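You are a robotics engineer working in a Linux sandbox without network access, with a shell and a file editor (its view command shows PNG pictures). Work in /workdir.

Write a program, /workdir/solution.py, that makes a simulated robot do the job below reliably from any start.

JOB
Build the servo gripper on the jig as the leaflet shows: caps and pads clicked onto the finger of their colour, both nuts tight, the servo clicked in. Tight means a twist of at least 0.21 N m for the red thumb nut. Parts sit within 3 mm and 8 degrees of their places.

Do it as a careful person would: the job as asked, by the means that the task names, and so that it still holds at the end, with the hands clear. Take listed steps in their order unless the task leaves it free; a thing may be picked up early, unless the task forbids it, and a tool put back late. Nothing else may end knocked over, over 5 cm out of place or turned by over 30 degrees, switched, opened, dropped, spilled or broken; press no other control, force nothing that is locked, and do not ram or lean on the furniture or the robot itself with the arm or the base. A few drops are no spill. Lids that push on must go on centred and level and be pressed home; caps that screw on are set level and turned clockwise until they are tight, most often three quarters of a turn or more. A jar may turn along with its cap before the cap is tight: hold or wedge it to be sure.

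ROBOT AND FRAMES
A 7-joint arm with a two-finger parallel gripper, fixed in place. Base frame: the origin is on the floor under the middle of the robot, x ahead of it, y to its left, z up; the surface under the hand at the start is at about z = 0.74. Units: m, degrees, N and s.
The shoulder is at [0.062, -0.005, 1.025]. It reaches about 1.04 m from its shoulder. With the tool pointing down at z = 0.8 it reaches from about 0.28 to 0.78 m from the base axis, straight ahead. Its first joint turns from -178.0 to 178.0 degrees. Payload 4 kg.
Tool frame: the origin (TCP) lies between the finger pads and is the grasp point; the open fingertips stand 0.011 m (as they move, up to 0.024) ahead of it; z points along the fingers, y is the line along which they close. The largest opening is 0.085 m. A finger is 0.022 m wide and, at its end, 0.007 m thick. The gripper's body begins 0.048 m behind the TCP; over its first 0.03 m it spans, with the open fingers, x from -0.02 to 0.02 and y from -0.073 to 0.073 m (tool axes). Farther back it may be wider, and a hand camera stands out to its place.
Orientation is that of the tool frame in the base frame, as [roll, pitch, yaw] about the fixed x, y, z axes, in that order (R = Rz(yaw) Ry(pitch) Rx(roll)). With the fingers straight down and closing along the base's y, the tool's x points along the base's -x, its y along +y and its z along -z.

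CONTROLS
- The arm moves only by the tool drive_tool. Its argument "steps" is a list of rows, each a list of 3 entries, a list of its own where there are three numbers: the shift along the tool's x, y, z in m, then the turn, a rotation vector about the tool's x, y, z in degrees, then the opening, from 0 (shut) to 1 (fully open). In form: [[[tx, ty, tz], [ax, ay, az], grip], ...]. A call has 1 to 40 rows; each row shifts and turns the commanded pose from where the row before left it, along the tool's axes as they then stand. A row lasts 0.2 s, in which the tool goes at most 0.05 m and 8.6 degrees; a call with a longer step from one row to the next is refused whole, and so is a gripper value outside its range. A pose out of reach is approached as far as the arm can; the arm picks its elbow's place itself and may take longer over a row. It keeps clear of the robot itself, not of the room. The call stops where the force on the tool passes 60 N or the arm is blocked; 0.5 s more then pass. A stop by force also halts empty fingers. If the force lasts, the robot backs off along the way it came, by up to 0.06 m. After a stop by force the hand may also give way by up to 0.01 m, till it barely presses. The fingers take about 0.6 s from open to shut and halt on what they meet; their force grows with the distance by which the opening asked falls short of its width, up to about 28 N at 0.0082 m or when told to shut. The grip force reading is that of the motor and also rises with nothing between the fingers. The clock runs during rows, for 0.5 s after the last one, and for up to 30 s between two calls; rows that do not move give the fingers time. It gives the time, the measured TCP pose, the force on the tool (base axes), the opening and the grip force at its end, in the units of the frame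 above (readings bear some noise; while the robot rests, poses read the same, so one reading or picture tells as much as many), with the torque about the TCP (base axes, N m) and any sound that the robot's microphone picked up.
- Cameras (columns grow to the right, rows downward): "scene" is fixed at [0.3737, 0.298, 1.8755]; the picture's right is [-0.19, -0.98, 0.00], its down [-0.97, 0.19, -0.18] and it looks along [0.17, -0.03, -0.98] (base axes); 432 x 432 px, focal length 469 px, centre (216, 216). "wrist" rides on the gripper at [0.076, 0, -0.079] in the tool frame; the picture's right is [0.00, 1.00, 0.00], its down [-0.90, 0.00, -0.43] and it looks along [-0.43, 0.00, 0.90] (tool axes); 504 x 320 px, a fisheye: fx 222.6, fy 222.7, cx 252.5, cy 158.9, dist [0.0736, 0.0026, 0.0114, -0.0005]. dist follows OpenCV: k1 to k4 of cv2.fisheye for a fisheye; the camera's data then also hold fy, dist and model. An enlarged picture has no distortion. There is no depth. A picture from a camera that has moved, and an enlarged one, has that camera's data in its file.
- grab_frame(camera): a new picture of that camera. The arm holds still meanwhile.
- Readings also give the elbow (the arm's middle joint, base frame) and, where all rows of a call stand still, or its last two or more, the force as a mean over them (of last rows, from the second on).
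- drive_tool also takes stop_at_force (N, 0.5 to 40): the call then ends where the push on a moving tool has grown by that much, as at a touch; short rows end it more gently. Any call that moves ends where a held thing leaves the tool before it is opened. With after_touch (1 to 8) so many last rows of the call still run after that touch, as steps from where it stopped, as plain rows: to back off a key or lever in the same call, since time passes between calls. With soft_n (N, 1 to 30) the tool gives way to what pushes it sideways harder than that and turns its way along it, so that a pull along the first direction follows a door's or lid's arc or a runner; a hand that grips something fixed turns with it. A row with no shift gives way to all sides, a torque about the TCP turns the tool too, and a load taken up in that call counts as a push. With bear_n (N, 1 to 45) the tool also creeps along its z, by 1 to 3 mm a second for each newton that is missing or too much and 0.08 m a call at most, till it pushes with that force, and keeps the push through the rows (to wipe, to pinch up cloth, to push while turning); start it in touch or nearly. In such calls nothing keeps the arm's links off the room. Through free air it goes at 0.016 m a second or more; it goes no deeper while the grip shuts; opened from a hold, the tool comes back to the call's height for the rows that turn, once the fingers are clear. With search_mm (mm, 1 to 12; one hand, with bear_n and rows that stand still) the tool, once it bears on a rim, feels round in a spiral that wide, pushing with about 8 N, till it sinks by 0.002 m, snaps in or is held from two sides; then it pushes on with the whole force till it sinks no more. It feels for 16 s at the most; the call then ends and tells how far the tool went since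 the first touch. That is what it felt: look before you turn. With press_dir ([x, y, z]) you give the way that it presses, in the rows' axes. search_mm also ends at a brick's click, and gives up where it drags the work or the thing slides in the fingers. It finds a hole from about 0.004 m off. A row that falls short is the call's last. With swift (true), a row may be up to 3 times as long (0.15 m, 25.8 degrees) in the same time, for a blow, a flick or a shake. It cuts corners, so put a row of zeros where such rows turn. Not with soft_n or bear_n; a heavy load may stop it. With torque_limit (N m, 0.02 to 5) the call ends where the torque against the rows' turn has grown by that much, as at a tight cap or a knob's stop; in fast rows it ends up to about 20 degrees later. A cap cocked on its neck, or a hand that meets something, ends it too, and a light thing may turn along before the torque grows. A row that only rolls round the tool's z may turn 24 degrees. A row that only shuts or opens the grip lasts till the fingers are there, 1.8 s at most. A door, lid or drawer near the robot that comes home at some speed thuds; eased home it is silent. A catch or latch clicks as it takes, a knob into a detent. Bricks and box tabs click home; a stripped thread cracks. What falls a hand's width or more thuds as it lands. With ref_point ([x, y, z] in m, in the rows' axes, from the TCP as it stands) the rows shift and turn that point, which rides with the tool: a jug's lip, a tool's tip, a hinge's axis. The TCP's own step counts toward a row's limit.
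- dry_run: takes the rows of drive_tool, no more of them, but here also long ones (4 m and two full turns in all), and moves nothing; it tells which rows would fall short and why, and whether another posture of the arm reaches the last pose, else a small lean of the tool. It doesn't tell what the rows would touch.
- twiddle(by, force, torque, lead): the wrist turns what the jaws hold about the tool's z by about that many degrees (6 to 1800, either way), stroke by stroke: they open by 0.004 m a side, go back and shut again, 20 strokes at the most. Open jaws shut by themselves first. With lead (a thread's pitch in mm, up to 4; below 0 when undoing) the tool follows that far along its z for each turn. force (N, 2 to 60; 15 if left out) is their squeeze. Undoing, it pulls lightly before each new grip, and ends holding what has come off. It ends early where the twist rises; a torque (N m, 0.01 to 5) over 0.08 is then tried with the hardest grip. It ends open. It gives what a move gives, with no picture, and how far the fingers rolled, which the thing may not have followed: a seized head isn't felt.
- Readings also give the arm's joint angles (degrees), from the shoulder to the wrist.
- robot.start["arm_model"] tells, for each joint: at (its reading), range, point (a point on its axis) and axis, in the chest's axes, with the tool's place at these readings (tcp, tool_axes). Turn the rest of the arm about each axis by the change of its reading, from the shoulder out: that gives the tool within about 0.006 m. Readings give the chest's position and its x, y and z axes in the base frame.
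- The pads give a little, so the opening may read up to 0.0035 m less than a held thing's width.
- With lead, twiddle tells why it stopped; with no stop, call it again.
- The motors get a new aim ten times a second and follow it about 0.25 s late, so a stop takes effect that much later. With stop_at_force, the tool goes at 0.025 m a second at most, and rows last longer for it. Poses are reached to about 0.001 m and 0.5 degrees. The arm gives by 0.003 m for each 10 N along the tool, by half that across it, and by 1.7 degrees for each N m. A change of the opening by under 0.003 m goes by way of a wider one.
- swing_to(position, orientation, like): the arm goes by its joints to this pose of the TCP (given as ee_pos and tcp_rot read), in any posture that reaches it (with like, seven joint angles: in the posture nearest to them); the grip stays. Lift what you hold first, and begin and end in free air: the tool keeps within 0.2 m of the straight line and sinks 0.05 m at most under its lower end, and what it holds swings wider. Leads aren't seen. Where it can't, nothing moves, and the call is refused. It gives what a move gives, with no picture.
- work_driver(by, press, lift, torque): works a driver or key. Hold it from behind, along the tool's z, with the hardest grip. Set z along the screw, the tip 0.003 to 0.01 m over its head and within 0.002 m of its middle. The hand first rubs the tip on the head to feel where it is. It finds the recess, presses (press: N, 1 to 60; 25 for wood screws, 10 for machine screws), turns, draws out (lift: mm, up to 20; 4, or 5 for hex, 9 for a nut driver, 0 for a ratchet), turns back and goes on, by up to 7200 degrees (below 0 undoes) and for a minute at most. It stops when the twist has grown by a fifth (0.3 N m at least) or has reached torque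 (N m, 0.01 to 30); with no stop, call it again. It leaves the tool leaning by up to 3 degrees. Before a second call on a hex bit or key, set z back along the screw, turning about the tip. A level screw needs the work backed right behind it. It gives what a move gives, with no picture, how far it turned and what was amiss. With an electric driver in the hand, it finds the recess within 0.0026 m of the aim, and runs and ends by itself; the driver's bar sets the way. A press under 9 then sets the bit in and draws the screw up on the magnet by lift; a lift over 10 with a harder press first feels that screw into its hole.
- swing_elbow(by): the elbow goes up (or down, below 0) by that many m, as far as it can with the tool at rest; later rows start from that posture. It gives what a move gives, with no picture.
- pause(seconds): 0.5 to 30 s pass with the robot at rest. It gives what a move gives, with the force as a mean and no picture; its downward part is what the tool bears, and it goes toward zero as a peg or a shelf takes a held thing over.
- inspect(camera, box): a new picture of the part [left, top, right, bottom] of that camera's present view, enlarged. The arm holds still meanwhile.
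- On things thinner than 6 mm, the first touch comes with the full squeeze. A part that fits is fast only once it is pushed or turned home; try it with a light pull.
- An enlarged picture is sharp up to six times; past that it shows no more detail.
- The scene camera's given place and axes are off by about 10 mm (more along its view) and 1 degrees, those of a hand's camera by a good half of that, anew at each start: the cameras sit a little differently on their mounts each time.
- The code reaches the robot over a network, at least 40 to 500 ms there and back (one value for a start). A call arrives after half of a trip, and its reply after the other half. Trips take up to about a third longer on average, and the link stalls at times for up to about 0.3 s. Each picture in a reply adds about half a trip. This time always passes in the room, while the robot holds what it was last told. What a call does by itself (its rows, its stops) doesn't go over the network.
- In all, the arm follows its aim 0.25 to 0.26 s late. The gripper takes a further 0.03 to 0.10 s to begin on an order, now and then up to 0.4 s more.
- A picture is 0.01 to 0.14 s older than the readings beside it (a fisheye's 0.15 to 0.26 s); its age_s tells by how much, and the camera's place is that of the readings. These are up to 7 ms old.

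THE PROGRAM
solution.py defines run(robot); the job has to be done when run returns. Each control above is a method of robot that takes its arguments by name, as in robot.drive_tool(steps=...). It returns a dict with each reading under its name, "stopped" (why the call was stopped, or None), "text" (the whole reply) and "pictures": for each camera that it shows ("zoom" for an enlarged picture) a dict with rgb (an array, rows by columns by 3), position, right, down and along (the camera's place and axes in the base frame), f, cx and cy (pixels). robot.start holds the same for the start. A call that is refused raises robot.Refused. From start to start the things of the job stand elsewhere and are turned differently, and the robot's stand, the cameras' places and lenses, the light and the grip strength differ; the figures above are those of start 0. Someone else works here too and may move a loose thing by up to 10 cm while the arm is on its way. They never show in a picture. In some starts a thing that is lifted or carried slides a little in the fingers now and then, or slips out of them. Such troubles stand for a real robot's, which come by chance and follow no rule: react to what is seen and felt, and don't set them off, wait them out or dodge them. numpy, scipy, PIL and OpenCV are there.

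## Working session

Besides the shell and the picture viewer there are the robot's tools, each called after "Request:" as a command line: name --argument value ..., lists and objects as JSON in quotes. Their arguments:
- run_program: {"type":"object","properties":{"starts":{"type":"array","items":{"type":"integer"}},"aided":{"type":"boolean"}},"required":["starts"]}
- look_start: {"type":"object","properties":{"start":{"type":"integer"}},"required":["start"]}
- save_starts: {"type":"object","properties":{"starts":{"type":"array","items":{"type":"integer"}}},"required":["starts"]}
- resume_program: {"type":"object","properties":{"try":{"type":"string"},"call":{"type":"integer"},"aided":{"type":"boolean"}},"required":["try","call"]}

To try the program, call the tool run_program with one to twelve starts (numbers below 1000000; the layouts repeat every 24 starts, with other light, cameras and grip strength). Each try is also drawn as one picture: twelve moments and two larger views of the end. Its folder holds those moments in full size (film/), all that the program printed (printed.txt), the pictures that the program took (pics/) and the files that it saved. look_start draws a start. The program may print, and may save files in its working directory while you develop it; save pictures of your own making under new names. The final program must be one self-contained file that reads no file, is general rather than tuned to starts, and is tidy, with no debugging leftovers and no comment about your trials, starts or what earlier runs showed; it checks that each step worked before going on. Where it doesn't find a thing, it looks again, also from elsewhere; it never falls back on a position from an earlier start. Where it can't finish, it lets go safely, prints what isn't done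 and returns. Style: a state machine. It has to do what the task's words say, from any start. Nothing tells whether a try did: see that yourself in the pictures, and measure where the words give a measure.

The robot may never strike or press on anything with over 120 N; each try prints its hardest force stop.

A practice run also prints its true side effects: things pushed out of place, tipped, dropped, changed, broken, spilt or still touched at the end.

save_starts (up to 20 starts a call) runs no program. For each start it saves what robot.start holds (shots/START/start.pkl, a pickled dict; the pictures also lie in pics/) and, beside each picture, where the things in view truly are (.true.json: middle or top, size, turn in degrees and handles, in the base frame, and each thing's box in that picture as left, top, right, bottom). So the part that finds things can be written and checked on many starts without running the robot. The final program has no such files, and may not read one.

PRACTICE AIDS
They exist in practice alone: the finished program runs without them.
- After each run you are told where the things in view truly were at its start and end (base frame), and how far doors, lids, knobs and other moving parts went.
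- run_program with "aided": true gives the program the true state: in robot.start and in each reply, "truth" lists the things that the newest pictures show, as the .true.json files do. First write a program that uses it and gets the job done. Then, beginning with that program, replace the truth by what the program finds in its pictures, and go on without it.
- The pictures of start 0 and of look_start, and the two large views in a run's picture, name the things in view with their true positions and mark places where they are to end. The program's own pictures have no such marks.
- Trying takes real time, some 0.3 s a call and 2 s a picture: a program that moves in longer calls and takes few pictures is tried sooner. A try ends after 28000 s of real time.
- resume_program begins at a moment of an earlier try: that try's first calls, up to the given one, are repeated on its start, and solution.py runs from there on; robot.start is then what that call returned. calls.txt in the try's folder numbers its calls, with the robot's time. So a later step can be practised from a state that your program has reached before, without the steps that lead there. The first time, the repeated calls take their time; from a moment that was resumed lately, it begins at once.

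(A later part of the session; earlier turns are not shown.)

```bash
cd /workdir; cat src/c_arm.py src/h_plan.py
```

```text
# ---------------------------------------------------------------- the arm

FULL_OPENING = 85.0


class Trouble(Exception):
    """A step can't go on as planned."""


class Dropped(Trouble):
    """The held part has left the fingers."""


def tip_depth(gap):
    """How far the fingertips stand ahead of the TCP at this opening."""
    return 24.3 - 57 * (1 - np.sqrt(1 - ((gap / 2 - 6) / 57) ** 2))


class Kinematics:
    """The arm's joints, to tell beforehand which poses are in easy reach."""

    def __init__(self, start):
        model = start["arm_model"]
        chest = frame(1000 * np.array(start["chest position"]), np.array(start["chest axes"]).T)
        self.zero = np.array(model["at"])
        self.limits = np.array(model["range"])
        self.points = carry(chest, 1000 * np.array(model["point"]))
        self.axes = np.array(model["axis"]) @ chest[:3, :3].T
        self.axes /= np.linalg.norm(self.axes, axis=1)[:, None]
        self.tool = chest @ frame(1000 * np.array(model["tcp"]), np.array(model["tool_axes"]).T)
        self.shoulder = np.r_[self.points[0, :2], self.points[1, 2]]
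        self.hand_length = np.linalg.norm(self.tool[:3, 3] - self.points[5])
        upper, fore = np.linalg.norm(np.diff(self.points[[1, 3, 5]], axis=0), axis=1)
        self.span = [np.sqrt(upper ** 2 + fore ** 2 + 2 * upper * fore * np.cos(np.radians(bend)))
                     for bend in (self.limits[3, 1] - 8, self.limits[3, 0] + 20)]

    def azimuth(self, position):
        return heading(position[:2] - self.shoulder[:2])

    def radius(self, position):
        return np.linalg.norm(position[:2] - self.shoulder[:2])

    def twist(self, pose):
        """How far the camera's side of the hand is turned from facing outward."""
        return wrap(tool_yaw(pose) - self.azimuth(pose[:3, 3]))

    def in_span(self, pose):
        wrist = pose[:3, 3] - self.hand_length * pose[:3, 2]
        return self.span[0] < np.linalg.norm(wrist - self.shoulder) < self.span[1]

    def forward(self, angles):
        pose, points, axes = np.eye(4), [], []
        turns = Rotation.from_rotvec(self.axes * (angles - self.zero)[:, None], degrees=True).as_matrix()
        for point, axis, rotation in zip(self.points, self.axes, turns):
            points.append(carry(pose, point))
            axes.append(pose[:3, :3] @ axis)
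            pose = pose @ frame(point - rotation @ point, rotation)
        return pose @ self.tool, np.array(points), np.array(axes)

    def posture(self, pose):
        """Joint angles with the elbow up that reach the pose, or None."""
        if not self.in_span(pose):
            return None
        low, high = self.limits[:, 0] + 5, self.limits[:, 1] - 5
        angles = np.clip([self.azimuth(pose[:3, 3]), 45, 0, 70, 0, 60, self.twist(pose)], low, high)
        for _ in range(40):
            reached, points, axes = self.forward(angles)
            error = np.r_[pose[:3, 3] - reached[:3, 3], 300 * np.radians(turn_of(pose @ inverse(reached)))]
            if np.linalg.norm(error) < 1:
                return angles
            jacobian = np.r_[np.cross(axes, reached[:3, 3] - points).T, 300 * axes.T]
            step = np.degrees(jacobian.T @ np.linalg.solve(jacobian @ jacobian.T + 100 * np.eye(6), error))
            angles = np.clip(angles + step * min(1, 20 / np.abs(step).max()), low, high)
        return None


class Arm:
    """Moves the tool to poses of the base frame. aim is the pose last commanded, pose the measured one."""

    def __init__(self, robot):
        self.robot = robot
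        self.model = Kinematics(robot.start)
        self.opening, self.loaded, self.heard = FULL_OPENING, False, ""
        self.note(robot.start)
        self.aim = self.pose

    def note(self, reply):
        rotation = Rotation.from_euler("xyz", reply["tcp_rot"], degrees=True).as_matrix()
        self.pose = frame(1000 * np.array(reply["ee_pos"]), rotation)
        self.force, self.torque = np.array(reply["ft_force"]), np.array(reply["torque"])
        self.gap = 1000 * reply["finger_gap"]
        self.joints = np.array(reply["joint angles"])
        self.heard += "".join(line for line in reply["text"].splitlines() if line.startswith("heard"))
        if self.loaded and (self.gap < 3 or "left the tool" in reply["text"]):
            self.loaded, self.aim = False, self.pose
            raise Dropped("the part left the fingers")
        return reply

    @property
    def twist(self):
        return self.joints[6] + wrap(self.model.twist(self.aim) - self.joints[6])

    @property
    def wound_up(self):
        return abs(self.joints[2]) > 45 or abs(self.joints[4]) > 80 or self.joints[5] < 0

    def call(self, control, **arguments):
        """Runs a control that moves the tool by itself."""
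        reply = self.note(getattr(self.robot, control)(**arguments))
        self.aim = self.pose
        return reply

    def rest(self, seconds=0.5):
        self.note(self.robot.pause(seconds=seconds))

    def swing(self, pose):
        """Goes through free air to the pose, in a posture with the elbow up."""
        posture = self.model.posture(pose)
        if posture is None:
            return False
        angles = Rotation.from_matrix(pose[:3, :3]).as_euler("xyz", degrees=True)
        try:
            reply = self.call("swing_to", position=(pose[:3, 3] / 1000).tolist(), orientation=angles.tolist(),
                              like=posture.tolist())
        except self.robot.Refused:
            return False
        if reply["stopped"] or np.linalg.norm(self.pose[:3, 3] - pose[:3, 3]) > 3:
            return False
        self.aim = pose
        return True

    def line(self, start, goal, step=40.0, angle=8.0, ease=0):
        """Poses from start to goal; the hand turns the way that keeps its last joint in range."""
        twist = self.twist + wrap(self.model.twist(start) - self.twist)
        end = twist + wrap(self.model.twist(goal) - twist)
        if abs(end) > 195 and abs(end - twist) > 20:
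            end = wrap(end)
        spin = end - twist + wrap(self.model.azimuth(goal[:3, 3]) - self.model.azimuth(start[:3, 3]))
        bend = turn_of(start[:3, :3].T @ turn(0, 0, -spin) @ goal[:3, :3])
        shift = goal[:3, 3] - start[:3, 3]
        rows = max(np.linalg.norm(shift) / step, np.hypot(spin, 1.2 * np.linalg.norm(bend)) / angle, 1e-3)
        slowing = 0.5 ** np.arange(1, ease + 1)
        speeds = np.r_[np.ones(int(np.ceil(max(0, rows - slowing.sum())))), slowing]
        return [frame(start[:3, 3] + s * shift, turn(0, 0, s * spin) @ start[:3, :3] @ turn(*s * bend))
                for s in np.cumsum(speeds) / speeds.sum()]

    def follow(self, poses, **options):
        """Runs through the poses, one a row. Returns why the arm stopped, or None."""
        for first in range(0, len(poses), 40):
            part = [self.aim] + poses[first:first + 40]
            steps = [inverse(a) @ b for a, b in zip(part, part[1:])]
            rows = [[(s[:3, 3] / 1000).tolist(), turn_of(s).tolist(), self.opening / FULL_OPENING] for s in steps]
            reply = self.note(self.robot.drive_tool(steps=rows, **options))
            stopped = reply["stopped"] or ("out of reach" if "out of reach" in reply["text"] else None)
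            self.aim = self.pose if stopped or "bear_n" in options else part[-1]
            if stopped:
                return stopped
        return None

    def move(self, goal, step=40.0, ease=2, **options):
        return self.follow(self.line(self.aim, goal, step, ease=ease), **options)

    def feel(self, goal, force, step=3.0):
        """Goes slowly toward the goal and stops at a touch."""
        return self.move(goal, step, 0, stop_at_force=force)

    def trim(self, goal, tolerance):
        """In free air near the goal: takes out what the measured pose still lacks."""
        for gain in (0.7, 0.5, 0.5, 0.4):
            lack = inverse(self.pose) @ goal
            shift, angles = lack[:3, 3], turn_of(lack)
            if max(np.linalg.norm(shift * (1, 1, 0.5)), 1.5 * np.linalg.norm(angles)) < tolerance:
                return
            self.aim = goal @ inverse(nudge(gain * np.r_[shift, angles]))
            self.move(goal, 1.5, 0)

    def roll(self, angle, sink=0.0, rate=23.0, **options):
        """Turns the tool about its own axis, clockwise seen from behind, while it sinks along it."""
        shares = np.linspace(0, 1, 1 + int(np.ceil(abs(angle) / rate)))[1:]
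        return self.follow([self.aim @ flat(0, 0, share * sink, share * angle) for share in shares], **options)

    def grip(self, opening):
        self.opening, self.loaded = float(np.clip(opening, 0, FULL_OPENING)), False
        return self.follow([self.aim])


# ---------------------------------------------------------------- planning grasps and ways

HOVER, HAND_LENGTH = 75.0, 400.0
LEANS = (-28, -15, 0, 15, 30, 42, 52)
MOST_BANK, MOST_TWIST = 32, 165


def near(points, pose, reach):
    return points[np.linalg.norm(points[:, :2] - pose[:2, 3], axis=1) < reach]


def hand_boxes(width, inner):
    """The hand, by halves, as boxes open to the back: least and greatest x, least and greatest |y|, front z."""
    half, tip = width / 2, tip_depth(width)
    return [(-11, 11, inner, half + 7.5, tip + 0.5), (-11, 11, inner, half + 15, tip - 16),
            (-11, 11, inner, half + 24, tip - 24), (-20, 20, 0, half + 38, tip - 35),
            (-38, 38, 0, 74, -42), (30, 110, 0, 40, -52), (-80, 80, 0, 80, -130)]


def hand_points(width):
    """Points all over the hand, in the tool's frame."""
    def spread(low, high):
        return np.linspace(low, high, 2 + int((high - low) / 22))

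    half = np.vstack([lattice(spread(back, front), spread(within, without), np.arange(low, -HAND_LENGTH, -35))
                      for back, front, within, without, low in hand_boxes(width, width / 2)])
    return np.vstack([half, half * (1, -1, 1)])


def room(pose, width, points, inner=None):
    """How much room the hand has sideways at this pose and on its way in: by the fingertips, and elsewhere."""
    x, y, z = carry(inverse(pose), points).T
    y, gaps = np.abs(y), []
    for back, front, within, without, low in hand_boxes(width, width / 2 if inner is None else inner):
        level = (z < low) & (z > -HAND_LENGTH) & (y > within - 1)
        aside = np.maximum([np.maximum(back - x[level], x[level] - front), y[level] - without], 0)
        gaps.append(np.linalg.norm(aside, axis=0).min(initial=50))
    return gaps[0], min(gaps[1:])


def staleness(pose, tried):
    """A cost for a grasp that is like those that have failed."""
    return 6 * sum(np.abs(pose - other)[:3].dot((10, 10, 10, 1)).sum() < 8 for other in tried)


def righting(grip):
    """The lean and the bank of the tool that bring a part, held at grip, nearest to upright; and the tilt left."""
    x, y, z = grip[:3, 2]
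    lean = np.clip(heading((-z, x)), LEANS[0], LEANS[-1]) if abs(y) < 0.9 else 0
    bank = np.clip(np.degrees(np.arcsin(np.clip(y, -1, 1))), -MOST_BANK, MOST_BANK)
    return lean, bank, angle_between(pointing_down(0, lean, bank) @ grip[:3, 2], UP)


def pinches(kind, pose):
    """The holds on a part in any attitude: hold, middle of the gripped faces and the line to close along."""
    ends = [Hold((0, 0), 0, kind.height, 0, 4, middle=kind.height / 2)] if kind.radius < 30 or kind is LINK else []
    for hold in kind.holds + ends:
        if hold in ends:
            lines = [pose[:3, 2]]
        elif hold.across is not None:
            lines = [pose[:3, :2] @ direction(hold.across)]
        else:
            level = heading(pose[2, :2]) + 90
            lines = [pose[:3, :2] @ direction(level + angle) for angle in range(0, 180, 20)]
        for line in lines:
            if abs(line[2]) < 0.75:
                yield from ((hold, carry(pose, (*hold.point, hold.middle)), way * line) for way in (1, -1))


def pinch_poses(kind, part):
    """The tool poses for all holds on a part in any attitude: cost, hold, the tool's pose and the part's."""
    for hold, middle, line in pinches(kind, part):
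        slope = np.degrees(np.arcsin(line[2]))
        for bank, lean in lattice(np.unique(np.clip([0, slope], -MOST_BANK, MOST_BANK)), LEANS):
            tool = frame(middle, pointing_down(heading(line) + 90, lean, bank))
            cost = righting(inverse(tool) @ part)[2] / 4 + abs(slope - bank) / 3 + (abs(lean) + abs(bank)) / 12
            for depth, shift in lattice((8, 5, 3, 1.5, 0, -2), (0, -6, 6)):
                pose = tool @ flat(shift, 0, depth - tip_depth(hold.width - 2))
                yield cost + hold.cost / 2 + max(0, 6 - depth) ** 2 / 5 + abs(shift) / 4, hold, pose, part


@dataclass
class Grasp:
    """A tool pose, the grip that the part has then and the opening to come in with. builds: it can be fitted so."""
    hold: Hold
    pose: np.ndarray
    grip: np.ndarray
    opening: float
    cost: float
    builds: bool

    @property
    def hover(self):
        return self.pose @ flat(0, 0, -HOVER)


class Planner:
    """Chooses grasps, places to put a part down and ways through the air."""

    def __init__(self, model, bench):
        self.model, self.bench = model, bench

    def strain(self, pose, lift=HOVER):
        """A cost for how awkward a pose is for the arm; infinite out of reach, or if the wrist leans off the table."""
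        twist, hover = abs(self.model.twist(pose)), pose @ flat(0, 0, -lift)
        if twist > MOST_TWIST or not (self.model.in_span(pose) and self.model.in_span(hover)):
            return np.inf
        wrist = carry(hover, [(0, 0, -self.model.hand_length)])
        if tilt_of(pose) > 10 and self.model.radius(wrist[0]) > 400 and not self.bench.on_table(wrist, 40):
            return np.inf
        inward = max(0, twist - 100) * max(0, 420 - self.model.radius(pose[:3, 3])) / 1500
        return twist / 60 + max(0, twist - 150) / 10 + inward

    @staticmethod
    def tool_at(pose, hold, across, lean=0.0):
        """The tool's pose for a hold on a part at this pose."""
        rotation = pointing_down(yaw_of(pose) + across - 90, lean)
        tip = carry(pose, (*hold.point, hold.height + 11 * np.sin(np.radians(lean))))
        return frame(tip - rotation[:, 2] * tip_depth(hold.width - 2), rotation)

    @staticmethod
    def directions(hold):
        if hold.across is None:
            return np.arange(0, 360, 15.0)
        return hold.across + np.array([0, 180])

    def crowding(self, pose, width, low, tall, inner=None):
        """The play that the open fingers can have on each side, and a cost for how tight the place is."""
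        tips, body = room(pose, width, low, inner)
        play = min(5.0, tips / 2)
        if play < 1.2 or body < 1:
            return play, np.inf
        doubt = 8 if room(pose, width, tall)[1] < 5 else 0
        return play, 1.5 * (5 - play) + max(0, 15 - body) / 2 + doubt

    def surroundings(self, pose, but=None):
        return [near(self.bench.obstacles(but, height), pose, 480) for height in (LOW_CLUTTER, TALL_CLUTTER)]

    def seat(self, kind, hold, grip, target, around=None):
        """How to set a part, held at grip in the tool, on its target: cost, the part's pose and the fingers' play."""
        around = around or self.surroundings(target)
        options = []
        for yaw in np.arange(0, 360, 15.0 if kind.period == 0 else kind.period):
            place = target @ flat(0, 0, 0, yaw)
            tool = place @ inverse(grip)
            cost = self.strain(tool)
            play, tight = self.crowding(tool, hold.width, *around) if cost < np.inf else (0, 0)
            options.append((cost + tight, place, play))
        return min(options, key=lambda option: option[0])

    def grasp(self, thing, target, tried=()):
        """The best grasp for fitting the part; failing that, one to fetch it to a better place."""
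        kind, around, there = thing.kind, self.surroundings(thing.pose, thing), self.surroundings(target)
        options = []
        for hold in kind.holds:
            for across in self.directions(hold) if hold.builds else ():
                pose = self.tool_at(thing.pose, hold, across)
                option = self.rate(hold, pose, thing.pose, hold.width, around, tried, True)
                if option.cost < np.inf and hold.across is not None:
                    option.cost += self.seat(kind, hold, option.grip, target, there)[0]
                options.append(option)
        if min(option.cost for option in options) > 18:
            options += [option for hold in kind.holds for option in self.fetches(thing, hold, around, tried)]
        best = min(options, key=lambda option: option.cost)
        return best if best.cost < np.inf else self.rescue(thing, tried)

    def rate(self, hold, pose, part, width, around, tried, builds):
        cost, play = hold.cost + self.strain(pose), 0
        if cost < np.inf:
            play, tight = self.crowding(pose, width, *around, inner=hold.width / 2)
            cost += tight + staleness(pose, tried)
        return Grasp(hold, pose, inverse(pose) @ part, width + 2 * play, cost, builds)

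    def fetches(self, thing, hold, around, tried):
        """Grasps that lean to reach farther. A bar may be taken askew: it turns as the fingers shut."""
        skews = (0, -15, 15, -30, 30, -45, 45, -60, 60) if hold.across is not None and hold.builds else (0,)
        for skew in skews:
            width = hold.width / np.cos(np.radians(skew)) + 22 * abs(np.tan(np.radians(skew)))
            turned = thing.pose @ flat(*hold.point, 0, skew) @ inverse(flat(*hold.point, 0))
            struck = (thing.kind.top(carry(inverse(turned), around[0])) > 0).any()
            if skew and (struck or width > FULL_OPENING - 6):
                continue
            for across in self.directions(hold) + skew:
                poses = (self.tool_at(thing.pose, hold, across, lean) for lean in (0, 12, 22, 32, 42, 52))
                pose = next((pose for pose in poses if self.strain(pose) < np.inf), None)
                if pose is not None:
                    option = self.rate(hold, pose, turned, width, around, tried, False)
                    option.cost += 18 + tilt_of(pose) / 5 + abs(skew) / 4
                    yield option

    def rescue(self, thing, tried):
        """The grasp on a fallen or hemmed-in part that lets it be put down nearest to upright, or None."""
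        body = carry(thing.pose, thing.kind.skin[:1500, :3])
        low, tall = self.surroundings(thing.pose, thing)
        low, best = np.vstack([low, body]), Grasp(None, None, None, 0, np.inf, False)
        options = [option for part in thing.kind.alike(thing.pose) for option in pinch_poses(thing.kind, part)]
        for cost, hold, pose, part in sorted(options, key=lambda option: option[0]):
            if cost >= best.cost:
                break
            x, y, z = carry(inverse(pose), body).T
            between = y[(np.abs(x) < 12) & (z < tip_depth(hold.width))]
            lowest = carry(pose, hand_points(hold.width - 2))[:, 2].min()
            if len(between) == 0 or lowest < max(body[:, 2].min(), TABLE_Z) + 0.3:
                continue
            pose = pose @ flat(0, (between.max() + between.min()) / 2, 0)
            width = max(np.ptp(between), hold.width)
            cost += self.strain(pose) + staleness(pose, tried) + (width - hold.width) / 3
            for play in (6, 4, 2.5, 1.5) if cost < best.cost else ():
                opening = width + 2 * play
                if opening < FULL_OPENING and min(room(pose, opening, low, width / 2 + 1.1)) > 0.8:
                    cost += 18 / play + 15 * (room(pose, opening, tall)[1] < 5)
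                    option = Grasp(hold, pose, inverse(pose) @ part, opening, cost, False)
                    best = min(best, option, key=lambda grasp: grasp.cost)
                    break
        return best if best.hold else None

    def parking(self, kind, hold, grip, start, target):
        """The tool's pose at which a part, held at grip, rests on a free and handy place of the table."""
        bench, options = self.bench, []
        obstacles = cKDTree(bench.obstacles()[:, :2])
        spots = carry(bench.plate.pose, at_height(lattice(np.arange(-450, 451, 15), np.arange(-180, 260, 15)), 0))
        radii = np.linalg.norm(spots[:, :2] - self.model.shoulder[:2], axis=1)
        spots = spots[(radii > 380) & (radii < 660) & (obstacles.query(spots[:, :2])[0] > 20)]
        resting = frame(rotation=pointing_down(0, *righting(grip)[:2]))
        body = carry(resting @ grip, kind.skin[:, :3])
        lowest = min(body[:, 2].min(), carry(resting, hand_points(hold.width))[:, 2].min() + 0.5)
        resting = flat(*-body.mean(0)[:2], -lowest) @ resting
        outline = at_height(rim(cv2.convexHull(np.float32(body - body.mean(0))[:, :2].copy())[:, 0], 8), 0)
        for spot in spots:
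            for twist in (0, -40, 40, -80, 80):
                place = flat(*spot, self.model.azimuth(spot) + twist)
                space = obstacles.query(carry(place, outline)[:, :2])[0].min()
                if space > 12:
                    way = apart(place, start) + apart(place, bench.jig)
                    options.append((max(0, 35 - space) / 2 + way / 60 + abs(twist) / 80, place))
        best = (np.inf, None)
        for cost, place in sorted(options, key=lambda option: option[0]):
            if cost >= best[0]:
                break
            tool = place @ resting
            cost += self.strain(tool) + self.awkwardness(kind, tool @ grip, target)
            if cost < best[0] and bench.on_table(carry(place, outline), 20):
                cost += self.crowding(tool, hold.width + 10, *self.surroundings(tool), inner=0)[1]
                best = min(best, (cost, tool), key=lambda option: option[0])
        if best[1] is None:
            raise Trouble(f"there is no free place for the {kind.name}")
        return best[1]

    def awkwardness(self, kind, pose, target):
        """A cost for a part that would lie turned so far from its target that the wrist can't make up for it."""
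        if kind.period < 360 or tilt_of(pose) > 20:
            return 0
        hold = kind.holds[0]
        return min(20, *(sum(self.strain(self.tool_at(place, hold, across)) for place in (pose, target))
                         for across in self.directions(hold)))

    def viewpoints(self, camera, spot, distance):
        """Up to three poses from which the camera sees a spot from different sides."""
        terrain, hand, options = self.bench.terrain(2), hand_points(FULL_OPENING), []
        for twist, lean, extra in lattice((0, -90, 90), (0, 15, 30, 45), (0, 60)):
            for slant, side in ((30, 0), (-5, 0), (0, -27), (0, 27), (18, -27), (18, 27)):
                pose = camera.pose_to_see(spot, distance + extra, self.model.azimuth(spot) + twist, lean, slant, side)
                ray = (carry(pose, camera.mount[:3, 3]) - spot) / (distance + extra)
                cost = self.strain(pose, 20) + lean / 20 + extra / 20 + abs(angle_between(ray, UP) - 27) / 5
                if cost < np.inf and self.lift_needed(terrain, pose, hand) < -5:
                    options.append((cost, ray, pose))
        chosen = []
        while options and len(chosen) < 3:
            costs = [cost - min([50] + [angle_between(ray, other[1]) for other in chosen]) / 4
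                     for cost, ray, _ in options]
            chosen.append(options.pop(int(np.argmin(costs))))
        return [pose for _, _, pose in chosen]

    def lift_needed(self, terrain, pose, points):
        """How much higher the tool has to be for points that ride with it to pass over the terrain."""
        points = carry(pose, points)
        return (terrain[self.bench.indices(points)] + 8 - points[:, 2]).max()

    def way(self, arm, goal, load=None):
        """Poses that lead to the goal round the arm's base and over what is in the way. load: a part and its grip."""
        points = hand_points(arm.opening if load is None else arm.gap)
        if load:
            points = np.vstack([points, carry(load[1], load[0].skin[:600, :3])])
        options = []
        for reach in (2, 1):
            terrain = self.bench.terrain(reach)
            for pull in (0, 90, 180):
                poses = [arm.aim] + self.bowed(arm.aim, arm.line(arm.aim, goal, 30, 7, ease=2), pull)
                needed = ndimage.maximum_filter1d([max(0, self.lift_needed(terrain, p, points)) for p in poses], 3)
                rows = np.arange(len(poses))
                lifts = (needed - 12 * np.abs(rows - rows[:, None])).max(1)
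                poses = [raised(pose, lift) for pose, lift in zip(poses, lifts)]
                astray = sum(not self.model.in_span(pose) for pose in poses)
                options.append((pull + lifts.max() - 80 * reach + 300 * astray, poses))
        return min(options, key=lambda option: option[0])[1]

    def bowed(self, start, poses, pull):
        """Bends a straight way so that it keeps its distance from the arm's base, less pull in the middle."""
        axis = self.model.shoulder[:2]
        ends = [pose[:2, 3] - axis for pose in (start, poses[-1])]
        length = np.linalg.norm(ends[1] - ends[0])
        if length < 60:
            return poses
        bent = []
        for pose in poses:
            share = np.linalg.norm(pose[:2, 3] - start[:2, 3]) / length
            radius = self.model.radius(pose[:3, 3]) - min(pull, length / 3) * np.sin(np.pi * share)
            least = min(330, (1 - share) * np.linalg.norm(ends[0]) + share * np.linalg.norm(ends[1]))
            place = axis + max(radius, least) * direction(self.model.azimuth(pose[:3, 3]))
            bent.append(frame((*place, pose[2, 3]), pose[:3, :3]))
        return bent
```

```bash
cd /workdir; cat src/d_cam.py src/e_jig.py src/g_bench.py
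```

```text
# ---------------------------------------------------------------- the hand camera

def given_pose(picture):
    axes = np.array([picture["right"], picture["down"], picture["along"]]).T
    return frame(1000 * np.array(picture["position"]), Rotation.from_matrix(axes).as_matrix())


def hand_hulls(gap):
    """Convex point sets, in the tool's frame, that enclose the fingers and the hand's body."""
    tip, half = tip_depth(gap), gap / 2
    pad = [(x, y, z) for x in (-11, 11) for y, z in ((half, tip), (half + 7, tip), (half + 8, tip - 16),
                                                     (half, tip - 38), (half + 20, tip - 38))]
    links = [(x, y, z) for x in (-20, 20) for y, z in ((half, tip - 40), (half + 32, tip - 40),
                                                       (5, -50), (74, -50), (5, -70), (74, -70))]
    body = [(x, y, z) for x in (-38, 38) for y in (-45, 45) for z in (-50, -70)]
    return [np.array(points, float) * (1, side, 1) for points in (pad, links) for side in (1, -1)] + [np.array(body)]


class View:
    """An enlarged picture, with the camera's corrected pose and that of the tool."""

    def __init__(self, picture, camera):
        self.rgb = np.asarray(picture["rgb"], np.float32)
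        self.level = np.log(self.rgb + 20)
        self.shape = self.rgb.shape[:2]
        self.hands = {}
        self.given = given_pose(picture)
        self.given_focal = picture["f"]
        self.centre = np.array([picture["cx"], picture["cy"]]) - 0.5
        self.tool = self.given @ inverse(camera.mount)
        self.gap = camera.arm.gap
        self.correct(camera.error)

    def correct(self, error):
        self.pose = self.given @ nudge(error)
        self.eye = self.pose[:3, 3]
        self.focal = self.given_focal * (1 + error[6] / 100)

    def project(self, points):
        local = (np.asarray(points, float) - self.eye) @ self.pose[:3, :3]
        return local[..., :2] / np.maximum(local[..., 2:], 1) * self.focal + self.centre

    def ground(self, pixels, z):
        """Where the rays of these pixels meet the height z."""
        pixels = np.atleast_2d(pixels)
        rays = at_height((pixels - self.centre) / self.focal, 1) @ self.pose[:3, :3].T
        return self.eye + rays * ((z - self.eye[2]) / np.minimum(rays[:, 2], -0.05))[:, None]

    def scale(self, point):
        """Pixels per mm at a point."""
        return self.focal / max(1, (point - self.eye) @ self.pose[:3, 2])

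    def holds(self, pixels, margin=0):
        return ((pixels >= margin) & (pixels <= np.array(self.shape[::-1]) - 1 - margin)).all(-1)

    def sample(self, image, pixels, outside=0):
        pixels = np.asarray(pixels, np.float32)
        return cv2.remap(image, pixels[..., 0], pixels[..., 1], cv2.INTER_LINEAR, borderValue=[outside] * 3)

    def pick(self, mask, pixels):
        """The mask at these pixels; False outside the picture."""
        column, row = np.clip(np.rint(pixels), 0, np.array(self.shape[::-1]) - 1).astype(int).T
        return mask[row, column] & self.holds(pixels)

    def paint(self, hulls, grow=0):
        """The mask of some convex point sets."""
        mask = np.zeros(self.shape, np.uint8)
        for points in hulls:
            pixels = np.clip(np.rint(self.project(points)), -20000, 20000).astype(np.int32)
            cv2.fillConvexPoly(mask, cv2.convexHull(pixels), 1)
        return grown(mask, grow)

    def hand(self, grow=0):
        if grow not in self.hands:
            self.hands[grow] = self.paint([carry(self.tool, hull) for hull in hand_hulls(self.gap)], grow)
        return self.hands[grow]

    def profiles(self, image, points, normals, reach):
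        """Image values across the edges through the points, every half pixel up to reach on either side."""
        pixels = self.project(points)
        ways = self.project(points + 0.1 * normals[:, 1]) - pixels
        ways /= np.linalg.norm(ways, axis=1)[:, None] + 1e-9
        across = np.c_[ways[:, 1], -ways[:, 0]]
        across *= np.where(((self.project(points + 0.1 * normals[:, 0]) - pixels) * across).sum(1) < 0, -1, 1)[:, None]
        offsets = np.arange(-round(2 * reach), round(2 * reach) + 1) / 2
        grid = pixels[:, None] + offsets[:, None] * across[:, None]
        values = sum(self.sample(image, grid + side * ways[:, None]) for side in (-1, 0, 1)) / 3
        return pixels, across, offsets, values, self.holds(grid, 1).all(1)


def grown(mask, pixels):
    size = 2 * int(round(abs(pixels))) + 1
    kernel = cv2.getStructuringElement(cv2.MORPH_ELLIPSE, (size, size))
    return (cv2.dilate if pixels > 0 else cv2.erode)(mask.astype(np.uint8), kernel) > 0


def peaks(strength, offsets, weights=1.0):
    """For each profile: the offset of its best peak, and that peak's strength (0 if there is none)."""
    middle = strength[:, 1:-1]
    tops = np.where((middle >= strength[:, :-2]) & (middle > strength[:, 2:]), middle, 0)
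    best = np.argmax(tops * (weights * np.ones_like(strength))[:, 1:-1], 1)
    rows = np.arange(len(best))
    a, b, c = (strength[rows, best + k] for k in range(3))
    return offsets[best + 1] + np.clip(0.25 * (a - c) / (a - 2 * b + c - 1e-9), -0.5, 0.5), tops[rows, best]


class Camera:
    """The hand camera. error: its true pose against the given one, and its focal error in per cent."""

    def __init__(self, robot, arm):
        self.robot, self.arm = robot, arm
        self.lens = robot.start["pictures"]["wrist"]
        self.mounts = [inverse(arm.pose) @ given_pose(self.lens)]
        self.mount = self.mounts[0]
        self.error = np.zeros(7)

    def average_mount(self, view):
        self.mounts.append(inverse(self.arm.pose) @ view.given)
        rotation = Rotation.from_matrix([m[:3, :3] for m in self.mounts[1:]]).mean().as_matrix()
        self.mount = frame(np.mean([m[:3, 3] for m in self.mounts[1:]], 0), rotation)

    def enlarge(self, corners):
        reply = self.robot.inspect(camera="wrist", box=[int(c) for c in corners])
        return View(reply["pictures"]["zoom"], self)

    def wide(self, half_width):
        """A picture of what lies clear of the fingers."""
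        middle = self.lens["cx"]
        return self.enlarge([middle - half_width, 0, middle + half_width, self.lens["cy"] + 45])

    def look(self, points):
        """A picture that takes in the points."""
        local = carry(inverse(self.arm.pose @ self.mount @ nudge(self.error)), points)
        radius = np.linalg.norm(local[:, :2], axis=1) + 1e-9
        angle = np.arctan2(radius, local[:, 2])
        bent = angle * (1 + sum(k * angle ** (2 * i + 2) for i, k in enumerate(self.lens["dist"])))
        pixels = local[:, :2] * (self.lens["f"] * bent / radius)[:, None] + (self.lens["cx"], self.lens["cy"])
        size = np.array(self.lens["rgb"].shape[1::-1])
        middle = np.clip((pixels.min(0) + pixels.max(0)) / 2, 40, size - 40)
        half = np.clip(np.abs(pixels - middle).max(0), 40, 190)
        return self.enlarge(np.r_[np.maximum(middle - half, 0), np.minimum(middle + half, size)])

    def pose_to_see(self, point, distance, yaw, lean=0.0, slant=20.0, side=0.0):
        """The tool pose that has the point at a distance from the camera, so many degrees off the tool's axis."""
        rotation = pointing_down(yaw, lean)
        return frame(point - rotation @ (distance * turn(side, -slant, 0)[:, 2] + self.mount[:3, 3]), rotation)

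# ---------------------------------------------------------------- the jig and the camera's calibration

def greenness(rgb):
    level = np.log(rgb + 6)
    return level[..., 1] - (level[..., 0] + level[..., 2]) / 2


def jig_lines(spacing=5.0):
    finger = band(FINGER_SPINE + FINGER_ORIGIN, 12)
    lines = [along(outline, 0, spacing) for outline in (box((0, 0), 30, 95, 10), finger, mirrored(finger))]
    points, normals = (np.vstack(part) for part in zip(*lines))
    return points, np.stack([normals, np.cross((0, 0, 1), normals)], 1)


def jig_guesses(view):
    """Poses of pale patches that have the jig's size and the green table around them, the best first."""
    cell, size = 5.0, 240
    middle = view.ground(np.array(view.shape) / 2, TABLE_Z)[0, :2]
    places = (np.stack(np.meshgrid(np.arange(size), np.arange(size)), -1) - size / 2) * cell + middle
    pixels = view.project(np.dstack([places, np.full((size, size), TABLE_Z + JIG_HEIGHT)]))
    colours = view.sample(cv2.GaussianBlur(view.rgb, (0, 0), 1), pixels)
    seen = (view.holds(pixels) & (view.sample(view.hand(12).astype(np.float32), pixels) < 0.5)).astype(np.float32)
    green = np.clip(greenness(colours), -0.1, 0.2) * seen
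    outline = JIG_PLATE - JIG_PLATE.mean(0)
    scores, yaws = [], np.arange(0, 180, 4)
    for yaw in yaws:
        plate = np.zeros((85, 85), np.uint8)
        cv2.fillConvexPoly(plate, np.rint(outline @ turn(0, 0, yaw)[:2, :2].T / cell + 42).astype(np.int32), 1)
        means = []
        for zone in (grown(plate, -1) & ~grown(plate, -6), grown(plate, 6) & ~grown(plate, 1), grown(plate, -6)):
            kernel = zone.astype(np.float32) / zone.sum()
            share = cv2.filter2D(seen, -1, kernel, borderType=cv2.BORDER_CONSTANT)
            mean = cv2.filter2D(green, -1, kernel, borderType=cv2.BORDER_CONSTANT) / np.maximum(share, 0.5)
            means.append(np.where(share > 0.5, mean, np.nan))
        scores.append(np.nan_to_num(means[1] - np.maximum(means[0], means[2]), nan=-1))
    best, turned = np.max(scores, 0), yaws[np.argmax(scores, 0)]
    guesses = []
    while best.max() > 0.03 and len(guesses) < 4:
        spot = np.unravel_index(best.argmax(), best.shape)
        guesses.append(flat(*places[spot], TABLE_Z + JIG_HEIGHT, turned[spot]))
        best[np.linalg.norm(places - places[spot], axis=2) < 120] = -1
    return guesses


def line_strength(view):
    level = np.log(view.rgb.min(2) + 10)
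    ridge = cv2.morphologyEx(cv2.GaussianBlur(level, (0, 0), 0.7), cv2.MORPH_BLACKHAT, np.ones((7, 7), np.uint8))
    return np.clip(ridge, 0, 0.12) * ~view.hand(8)


def match_jig(view, guess, reach=24, angle=8):
    """The pose near the guess at which the printed outlines match the picture best."""
    points, _ = jig_lines(8.0)
    strength = cv2.GaussianBlur(line_strength(view).astype(np.float32), (0, 0), 1.2 * view.scale(guess[:3, 3]))
    shifts = np.array([(x, y, 0) for x in range(-reach, reach + 1, 2) for y in range(-reach, reach + 1, 2)])
    best = (-1, guess)
    for yaw in range(-angle, angle + 1):
        pose = guess @ flat(0, 0, 0, yaw)
        scores = np.sqrt(view.sample(strength, view.project(carry(pose, points) + shifts[:, None])) + 1e-4).mean(1)
        if scores.max() > best[0]:
            best = (scores.max(), flat(*shifts[scores.argmax()]) @ pose)
    return best


def find_lines(view, pose, reach):
    """The printed lines near where the pose has them: model points, their pixels and the pixels' normals."""
    points, normals = jig_lines()
    scale = view.scale(pose[:3, 3])
    pixels, across, offsets, values, inside = view.profiles(
        np.log(view.rgb.sum(2) + 30), carry(pose, points), normals @ pose[:3, :3].T, reach * scale + 5)
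    width = 2 * max(1.2, 0.6 * scale)
    ridge = ndimage.gaussian_filter1d(values, width, axis=1, order=2, mode="nearest", truncate=6) * width ** 2
    offset, strength = peaks(ridge[:, 8:-8], offsets[8:-8])
    inside &= ~view.pick(view.hand(10), pixels)
    good = inside & (strength > max(0.004, 0.25 * np.median(strength[inside]) if inside.any() else 0))
    return points[good], (pixels + offset[:, None] * across)[good], across[good], inside.sum()


def line_misses(view, pose, lines):
    points, pixels, across, _ = lines
    return ((view.project(carry(pose, points)) - pixels) * across).sum(1) / view.scale(pose[:3, 3])


def trace_jig(view, guess):
    """Follows the printed lines in one picture, whatever the camera's error. None if they aren't there."""
    pose = match_jig(view, guess)[1]
    for reach in (5, 3, 1.5, 1.5):
        lines = find_lines(view, pose, reach)
        if len(lines[0]) < 60:
            return None
        fit = least_squares(lambda x: np.r_[line_misses(view, pose @ nudge(x), lines), 0.02 * x], np.zeros(6),
                            loss="cauchy", f_scale=reach / 4)
        pose = pose @ nudge(fit.x)
    close = np.abs(line_misses(view, pose, lines)) < 0.5
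    return (pose, lines) if close.sum() > 0.7 * lines[3] else None


def calibrate(views, traces, jig):
    """The camera's error and the jig's pose that fit the lines of all views, and the median miss."""
    def moved(x):
        return jig @ flat(x[7], x[8], 0, x[9])

    def misses(x):
        for view in views:
            view.correct(x[:7])
        lines = [line_misses(view, moved(x), trace) for view, trace in zip(views, traces)]
        return np.concatenate(lines + [0.03 * x[:3], 0.3 * x[3:6], x[6:7]])

    fit = least_squares(misses, np.zeros(10), loss="soft_l1", f_scale=0.5)
    fit = least_squares(misses, fit.x, loss="cauchy", f_scale=0.25)
    return fit.x[:7], moved(fit.x), np.median(np.abs(misses(fit.x)))


# ---------------------------------------------------------------- what stands on the table

LEAFLET_WIDTH, LEAFLET_LENGTH, LEAFLET_SLOPE = 425.0, 300.0, 60.0
MAP_CELL = 5.0
LOW_CLUTTER, TALL_CLUTTER = 25.0, 130.0


class Bench:
    """The jig with what is built on it, the loose parts, the leaflet and whatever else is in the way."""

    def __init__(self, jig, palette, views):
        self.jig, self.palette = jig, palette
        self.plate = Thing(JIG, raised(jig, -JIG_HEIGHT))
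        self.loose, self.built = [], []
        across, away = np.meshgrid(np.arange(-700, 600, MAP_CELL), np.arange(-300, 500, MAP_CELL))
        self.places = carry(self.plate.pose, np.dstack([across, away, 0 * away]))
        sights = [(view, palette.sort(view)) for view in views]
        table = np.any([self.charted(view, grown(grown(masks["table"], -4), 4)) for view, masks in sights], 0)
        pale = np.any([self.charted(view, masks["white"] & ~view.hand(6) & ~grown(self.plate.mask(view), 3))
                       for view, masks in sights], 0)
        self.board = self.find_leaflet(np.where(table, -1.0, 1.0 * pale))
        _, labels, stats, _ = cv2.connectedComponentsWithStats(table.astype(np.uint8))
        hull = cv2.convexHull(cv2.findNonZero(np.uint8(labels == 1 + np.argmax(stats[1:, cv2.CC_STAT_AREA]))))[:, 0]
        self.edge = self.places[hull[:, 1], hull[:, 0], :2].astype(np.float32)
        self.clutter = grown(cv2.fillConvexPoly(np.zeros(table.shape, np.uint8), hull, 1), -3)
        self.clutter &= np.any([self.charted(view, ~view.hand(6)) for view in views], 0)
        for view in views:
            self.take_in(view)

    def charted(self, view, mask):
        return view.sample(mask.astype(np.float32), view.project(self.places)) > 0.5

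    def find_leaflet(self, paleness):
        """Points on the leaflet's face, from the straight foot that it has on the table behind the jig."""
        cells = lattice(*[np.arange(-55, 56)] * 2)[:, ::-1] * MAP_CELL
        behind = carry(inverse(self.jig), self.places)[..., 1] > JIG_PLATE[:, 1].max()
        best = (0, None)
        for yaw in range(-40, 41, 2):
            x, y = (cells @ turn(0, 0, yaw)[:2, :2]).T
            beside = np.abs(x) - LEAFLET_WIDTH / 2
            weights = (np.abs(y) < 15) * (beside < 25) * np.where((y > 0) & (beside < 0), 1.0, -1.0)
            score = cv2.filter2D(paleness, -1, weights.reshape(111, 111), borderType=cv2.BORDER_CONSTANT) * behind
            if score.max() > best[0]:
                best = (score.max(), flat(*self.places.reshape(-1, 3)[score.argmax()], yaw_of(self.jig) + yaw))
        if best[1] is None:
            raise Trouble("the leaflet isn't found")
        x, up = lattice(np.linspace(-1, 1, 89) * (LEAFLET_WIDTH / 2 + 6), np.linspace(0, LEAFLET_LENGTH, 41)).T
        return carry(best[1], np.c_[x, up[:, None] * direction(LEAFLET_SLOPE)] - (0, 3, 0))

    def take_in(self, view):
        """Brings the list of loose parts up to date with a picture, and returns the parts that it shows."""
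        masks = self.palette.sort(view)
        known = grown(self.plate.mask(view), 2) | view.paint([self.board], 2)
        seen = ~view.hand(6) & ~(known & (masks["white"] | masks["black"]))
        for thing in self.built:
            seen &= ~thing.mask(view)
        for thing in list(self.loose):
            shape = thing.mask(view)
            whole = view.holds(view.project(carry(thing.pose, thing.kind.cloud))).mean() > 0.7
            if whole and (shape & seen & masks["table"]).sum() > (0.9 if thing.kind is SPACER else 0.6) * shape.sum():
                self.loose.remove(thing)
        found = [thing for thing in find_things(view, masks, seen)
                 if self.on_table(thing.centre[None], -5) and self.enter(thing)]
        for thing in self.loose:
            known |= thing.mask(view)
        bare = grown(grown(masks["table"], -3), 3) | grown(known, 8)
        self.clutter &= ~self.charted(view, bare & ~view.hand(6))
        return found

    def enter(self, thing):
        """Lists a part unless a likelier one has its place."""
        rivals = [other for other in self.loose if thing.overlaps(other)]
        if any(other.rank > thing.rank + (0.15 if other.kind is thing.kind else 0) for other in rivals):
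            return False
        self.loose = [other for other in self.loose if other not in rivals] + [thing]
        return True

    @property
    def things(self):
        return [self.plate] + self.built + self.loose

    def obstacles(self, but=None, clutter=LOW_CLUTTER):
        """Points on the top of all that stands on the table. clutter: the height taken for unknown things."""
        things = [thing for thing in self.things if thing is not but]
        unknown = self.places[grown(grown(self.clutter, -1), 1)] + (0, 0, clutter)
        return np.vstack([self.board, unknown] + [carry(thing.pose, thing.kind.cloud) for thing in things])

    def terrain(self, reach):
        """The map of the greatest height within so many cells."""
        points = self.obstacles(clutter=TALL_CLUTTER)
        heights = np.full(self.clutter.shape, TABLE_Z)
        np.maximum.at(heights, self.indices(points), points[:, 2])
        return ndimage.maximum_filter(heights, 2 * reach + 1)

    def on_table(self, points, margin):
        return all(cv2.pointPolygonTest(self.edge, (float(x), float(y)), True) > margin for x, y in points[:, :2])

    def indices(self, points):
        """The rows and the columns of the map at which these points lie."""
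        cells = np.rint((points - self.places[0, 0]) @ self.plate.pose[:3, 1::-1] / MAP_CELL).astype(int)
        return tuple(np.clip(cells[..., k], 0, self.clutter.shape[k] - 1) for k in (0, 1))

    def was_bare(self, points):
        """Whether these points lie on the table, clear of the things that are not part of the job."""
        corners = np.column_stack(self.indices(at_height(self.edge, 0))[::-1]).astype(np.int32)
        top = cv2.fillConvexPoly(np.zeros(self.clutter.shape, np.uint8), corners, 1)
        return (grown(top, -1) & ~grown(grown(self.clutter, -1), 5))[self.indices(points)]
```

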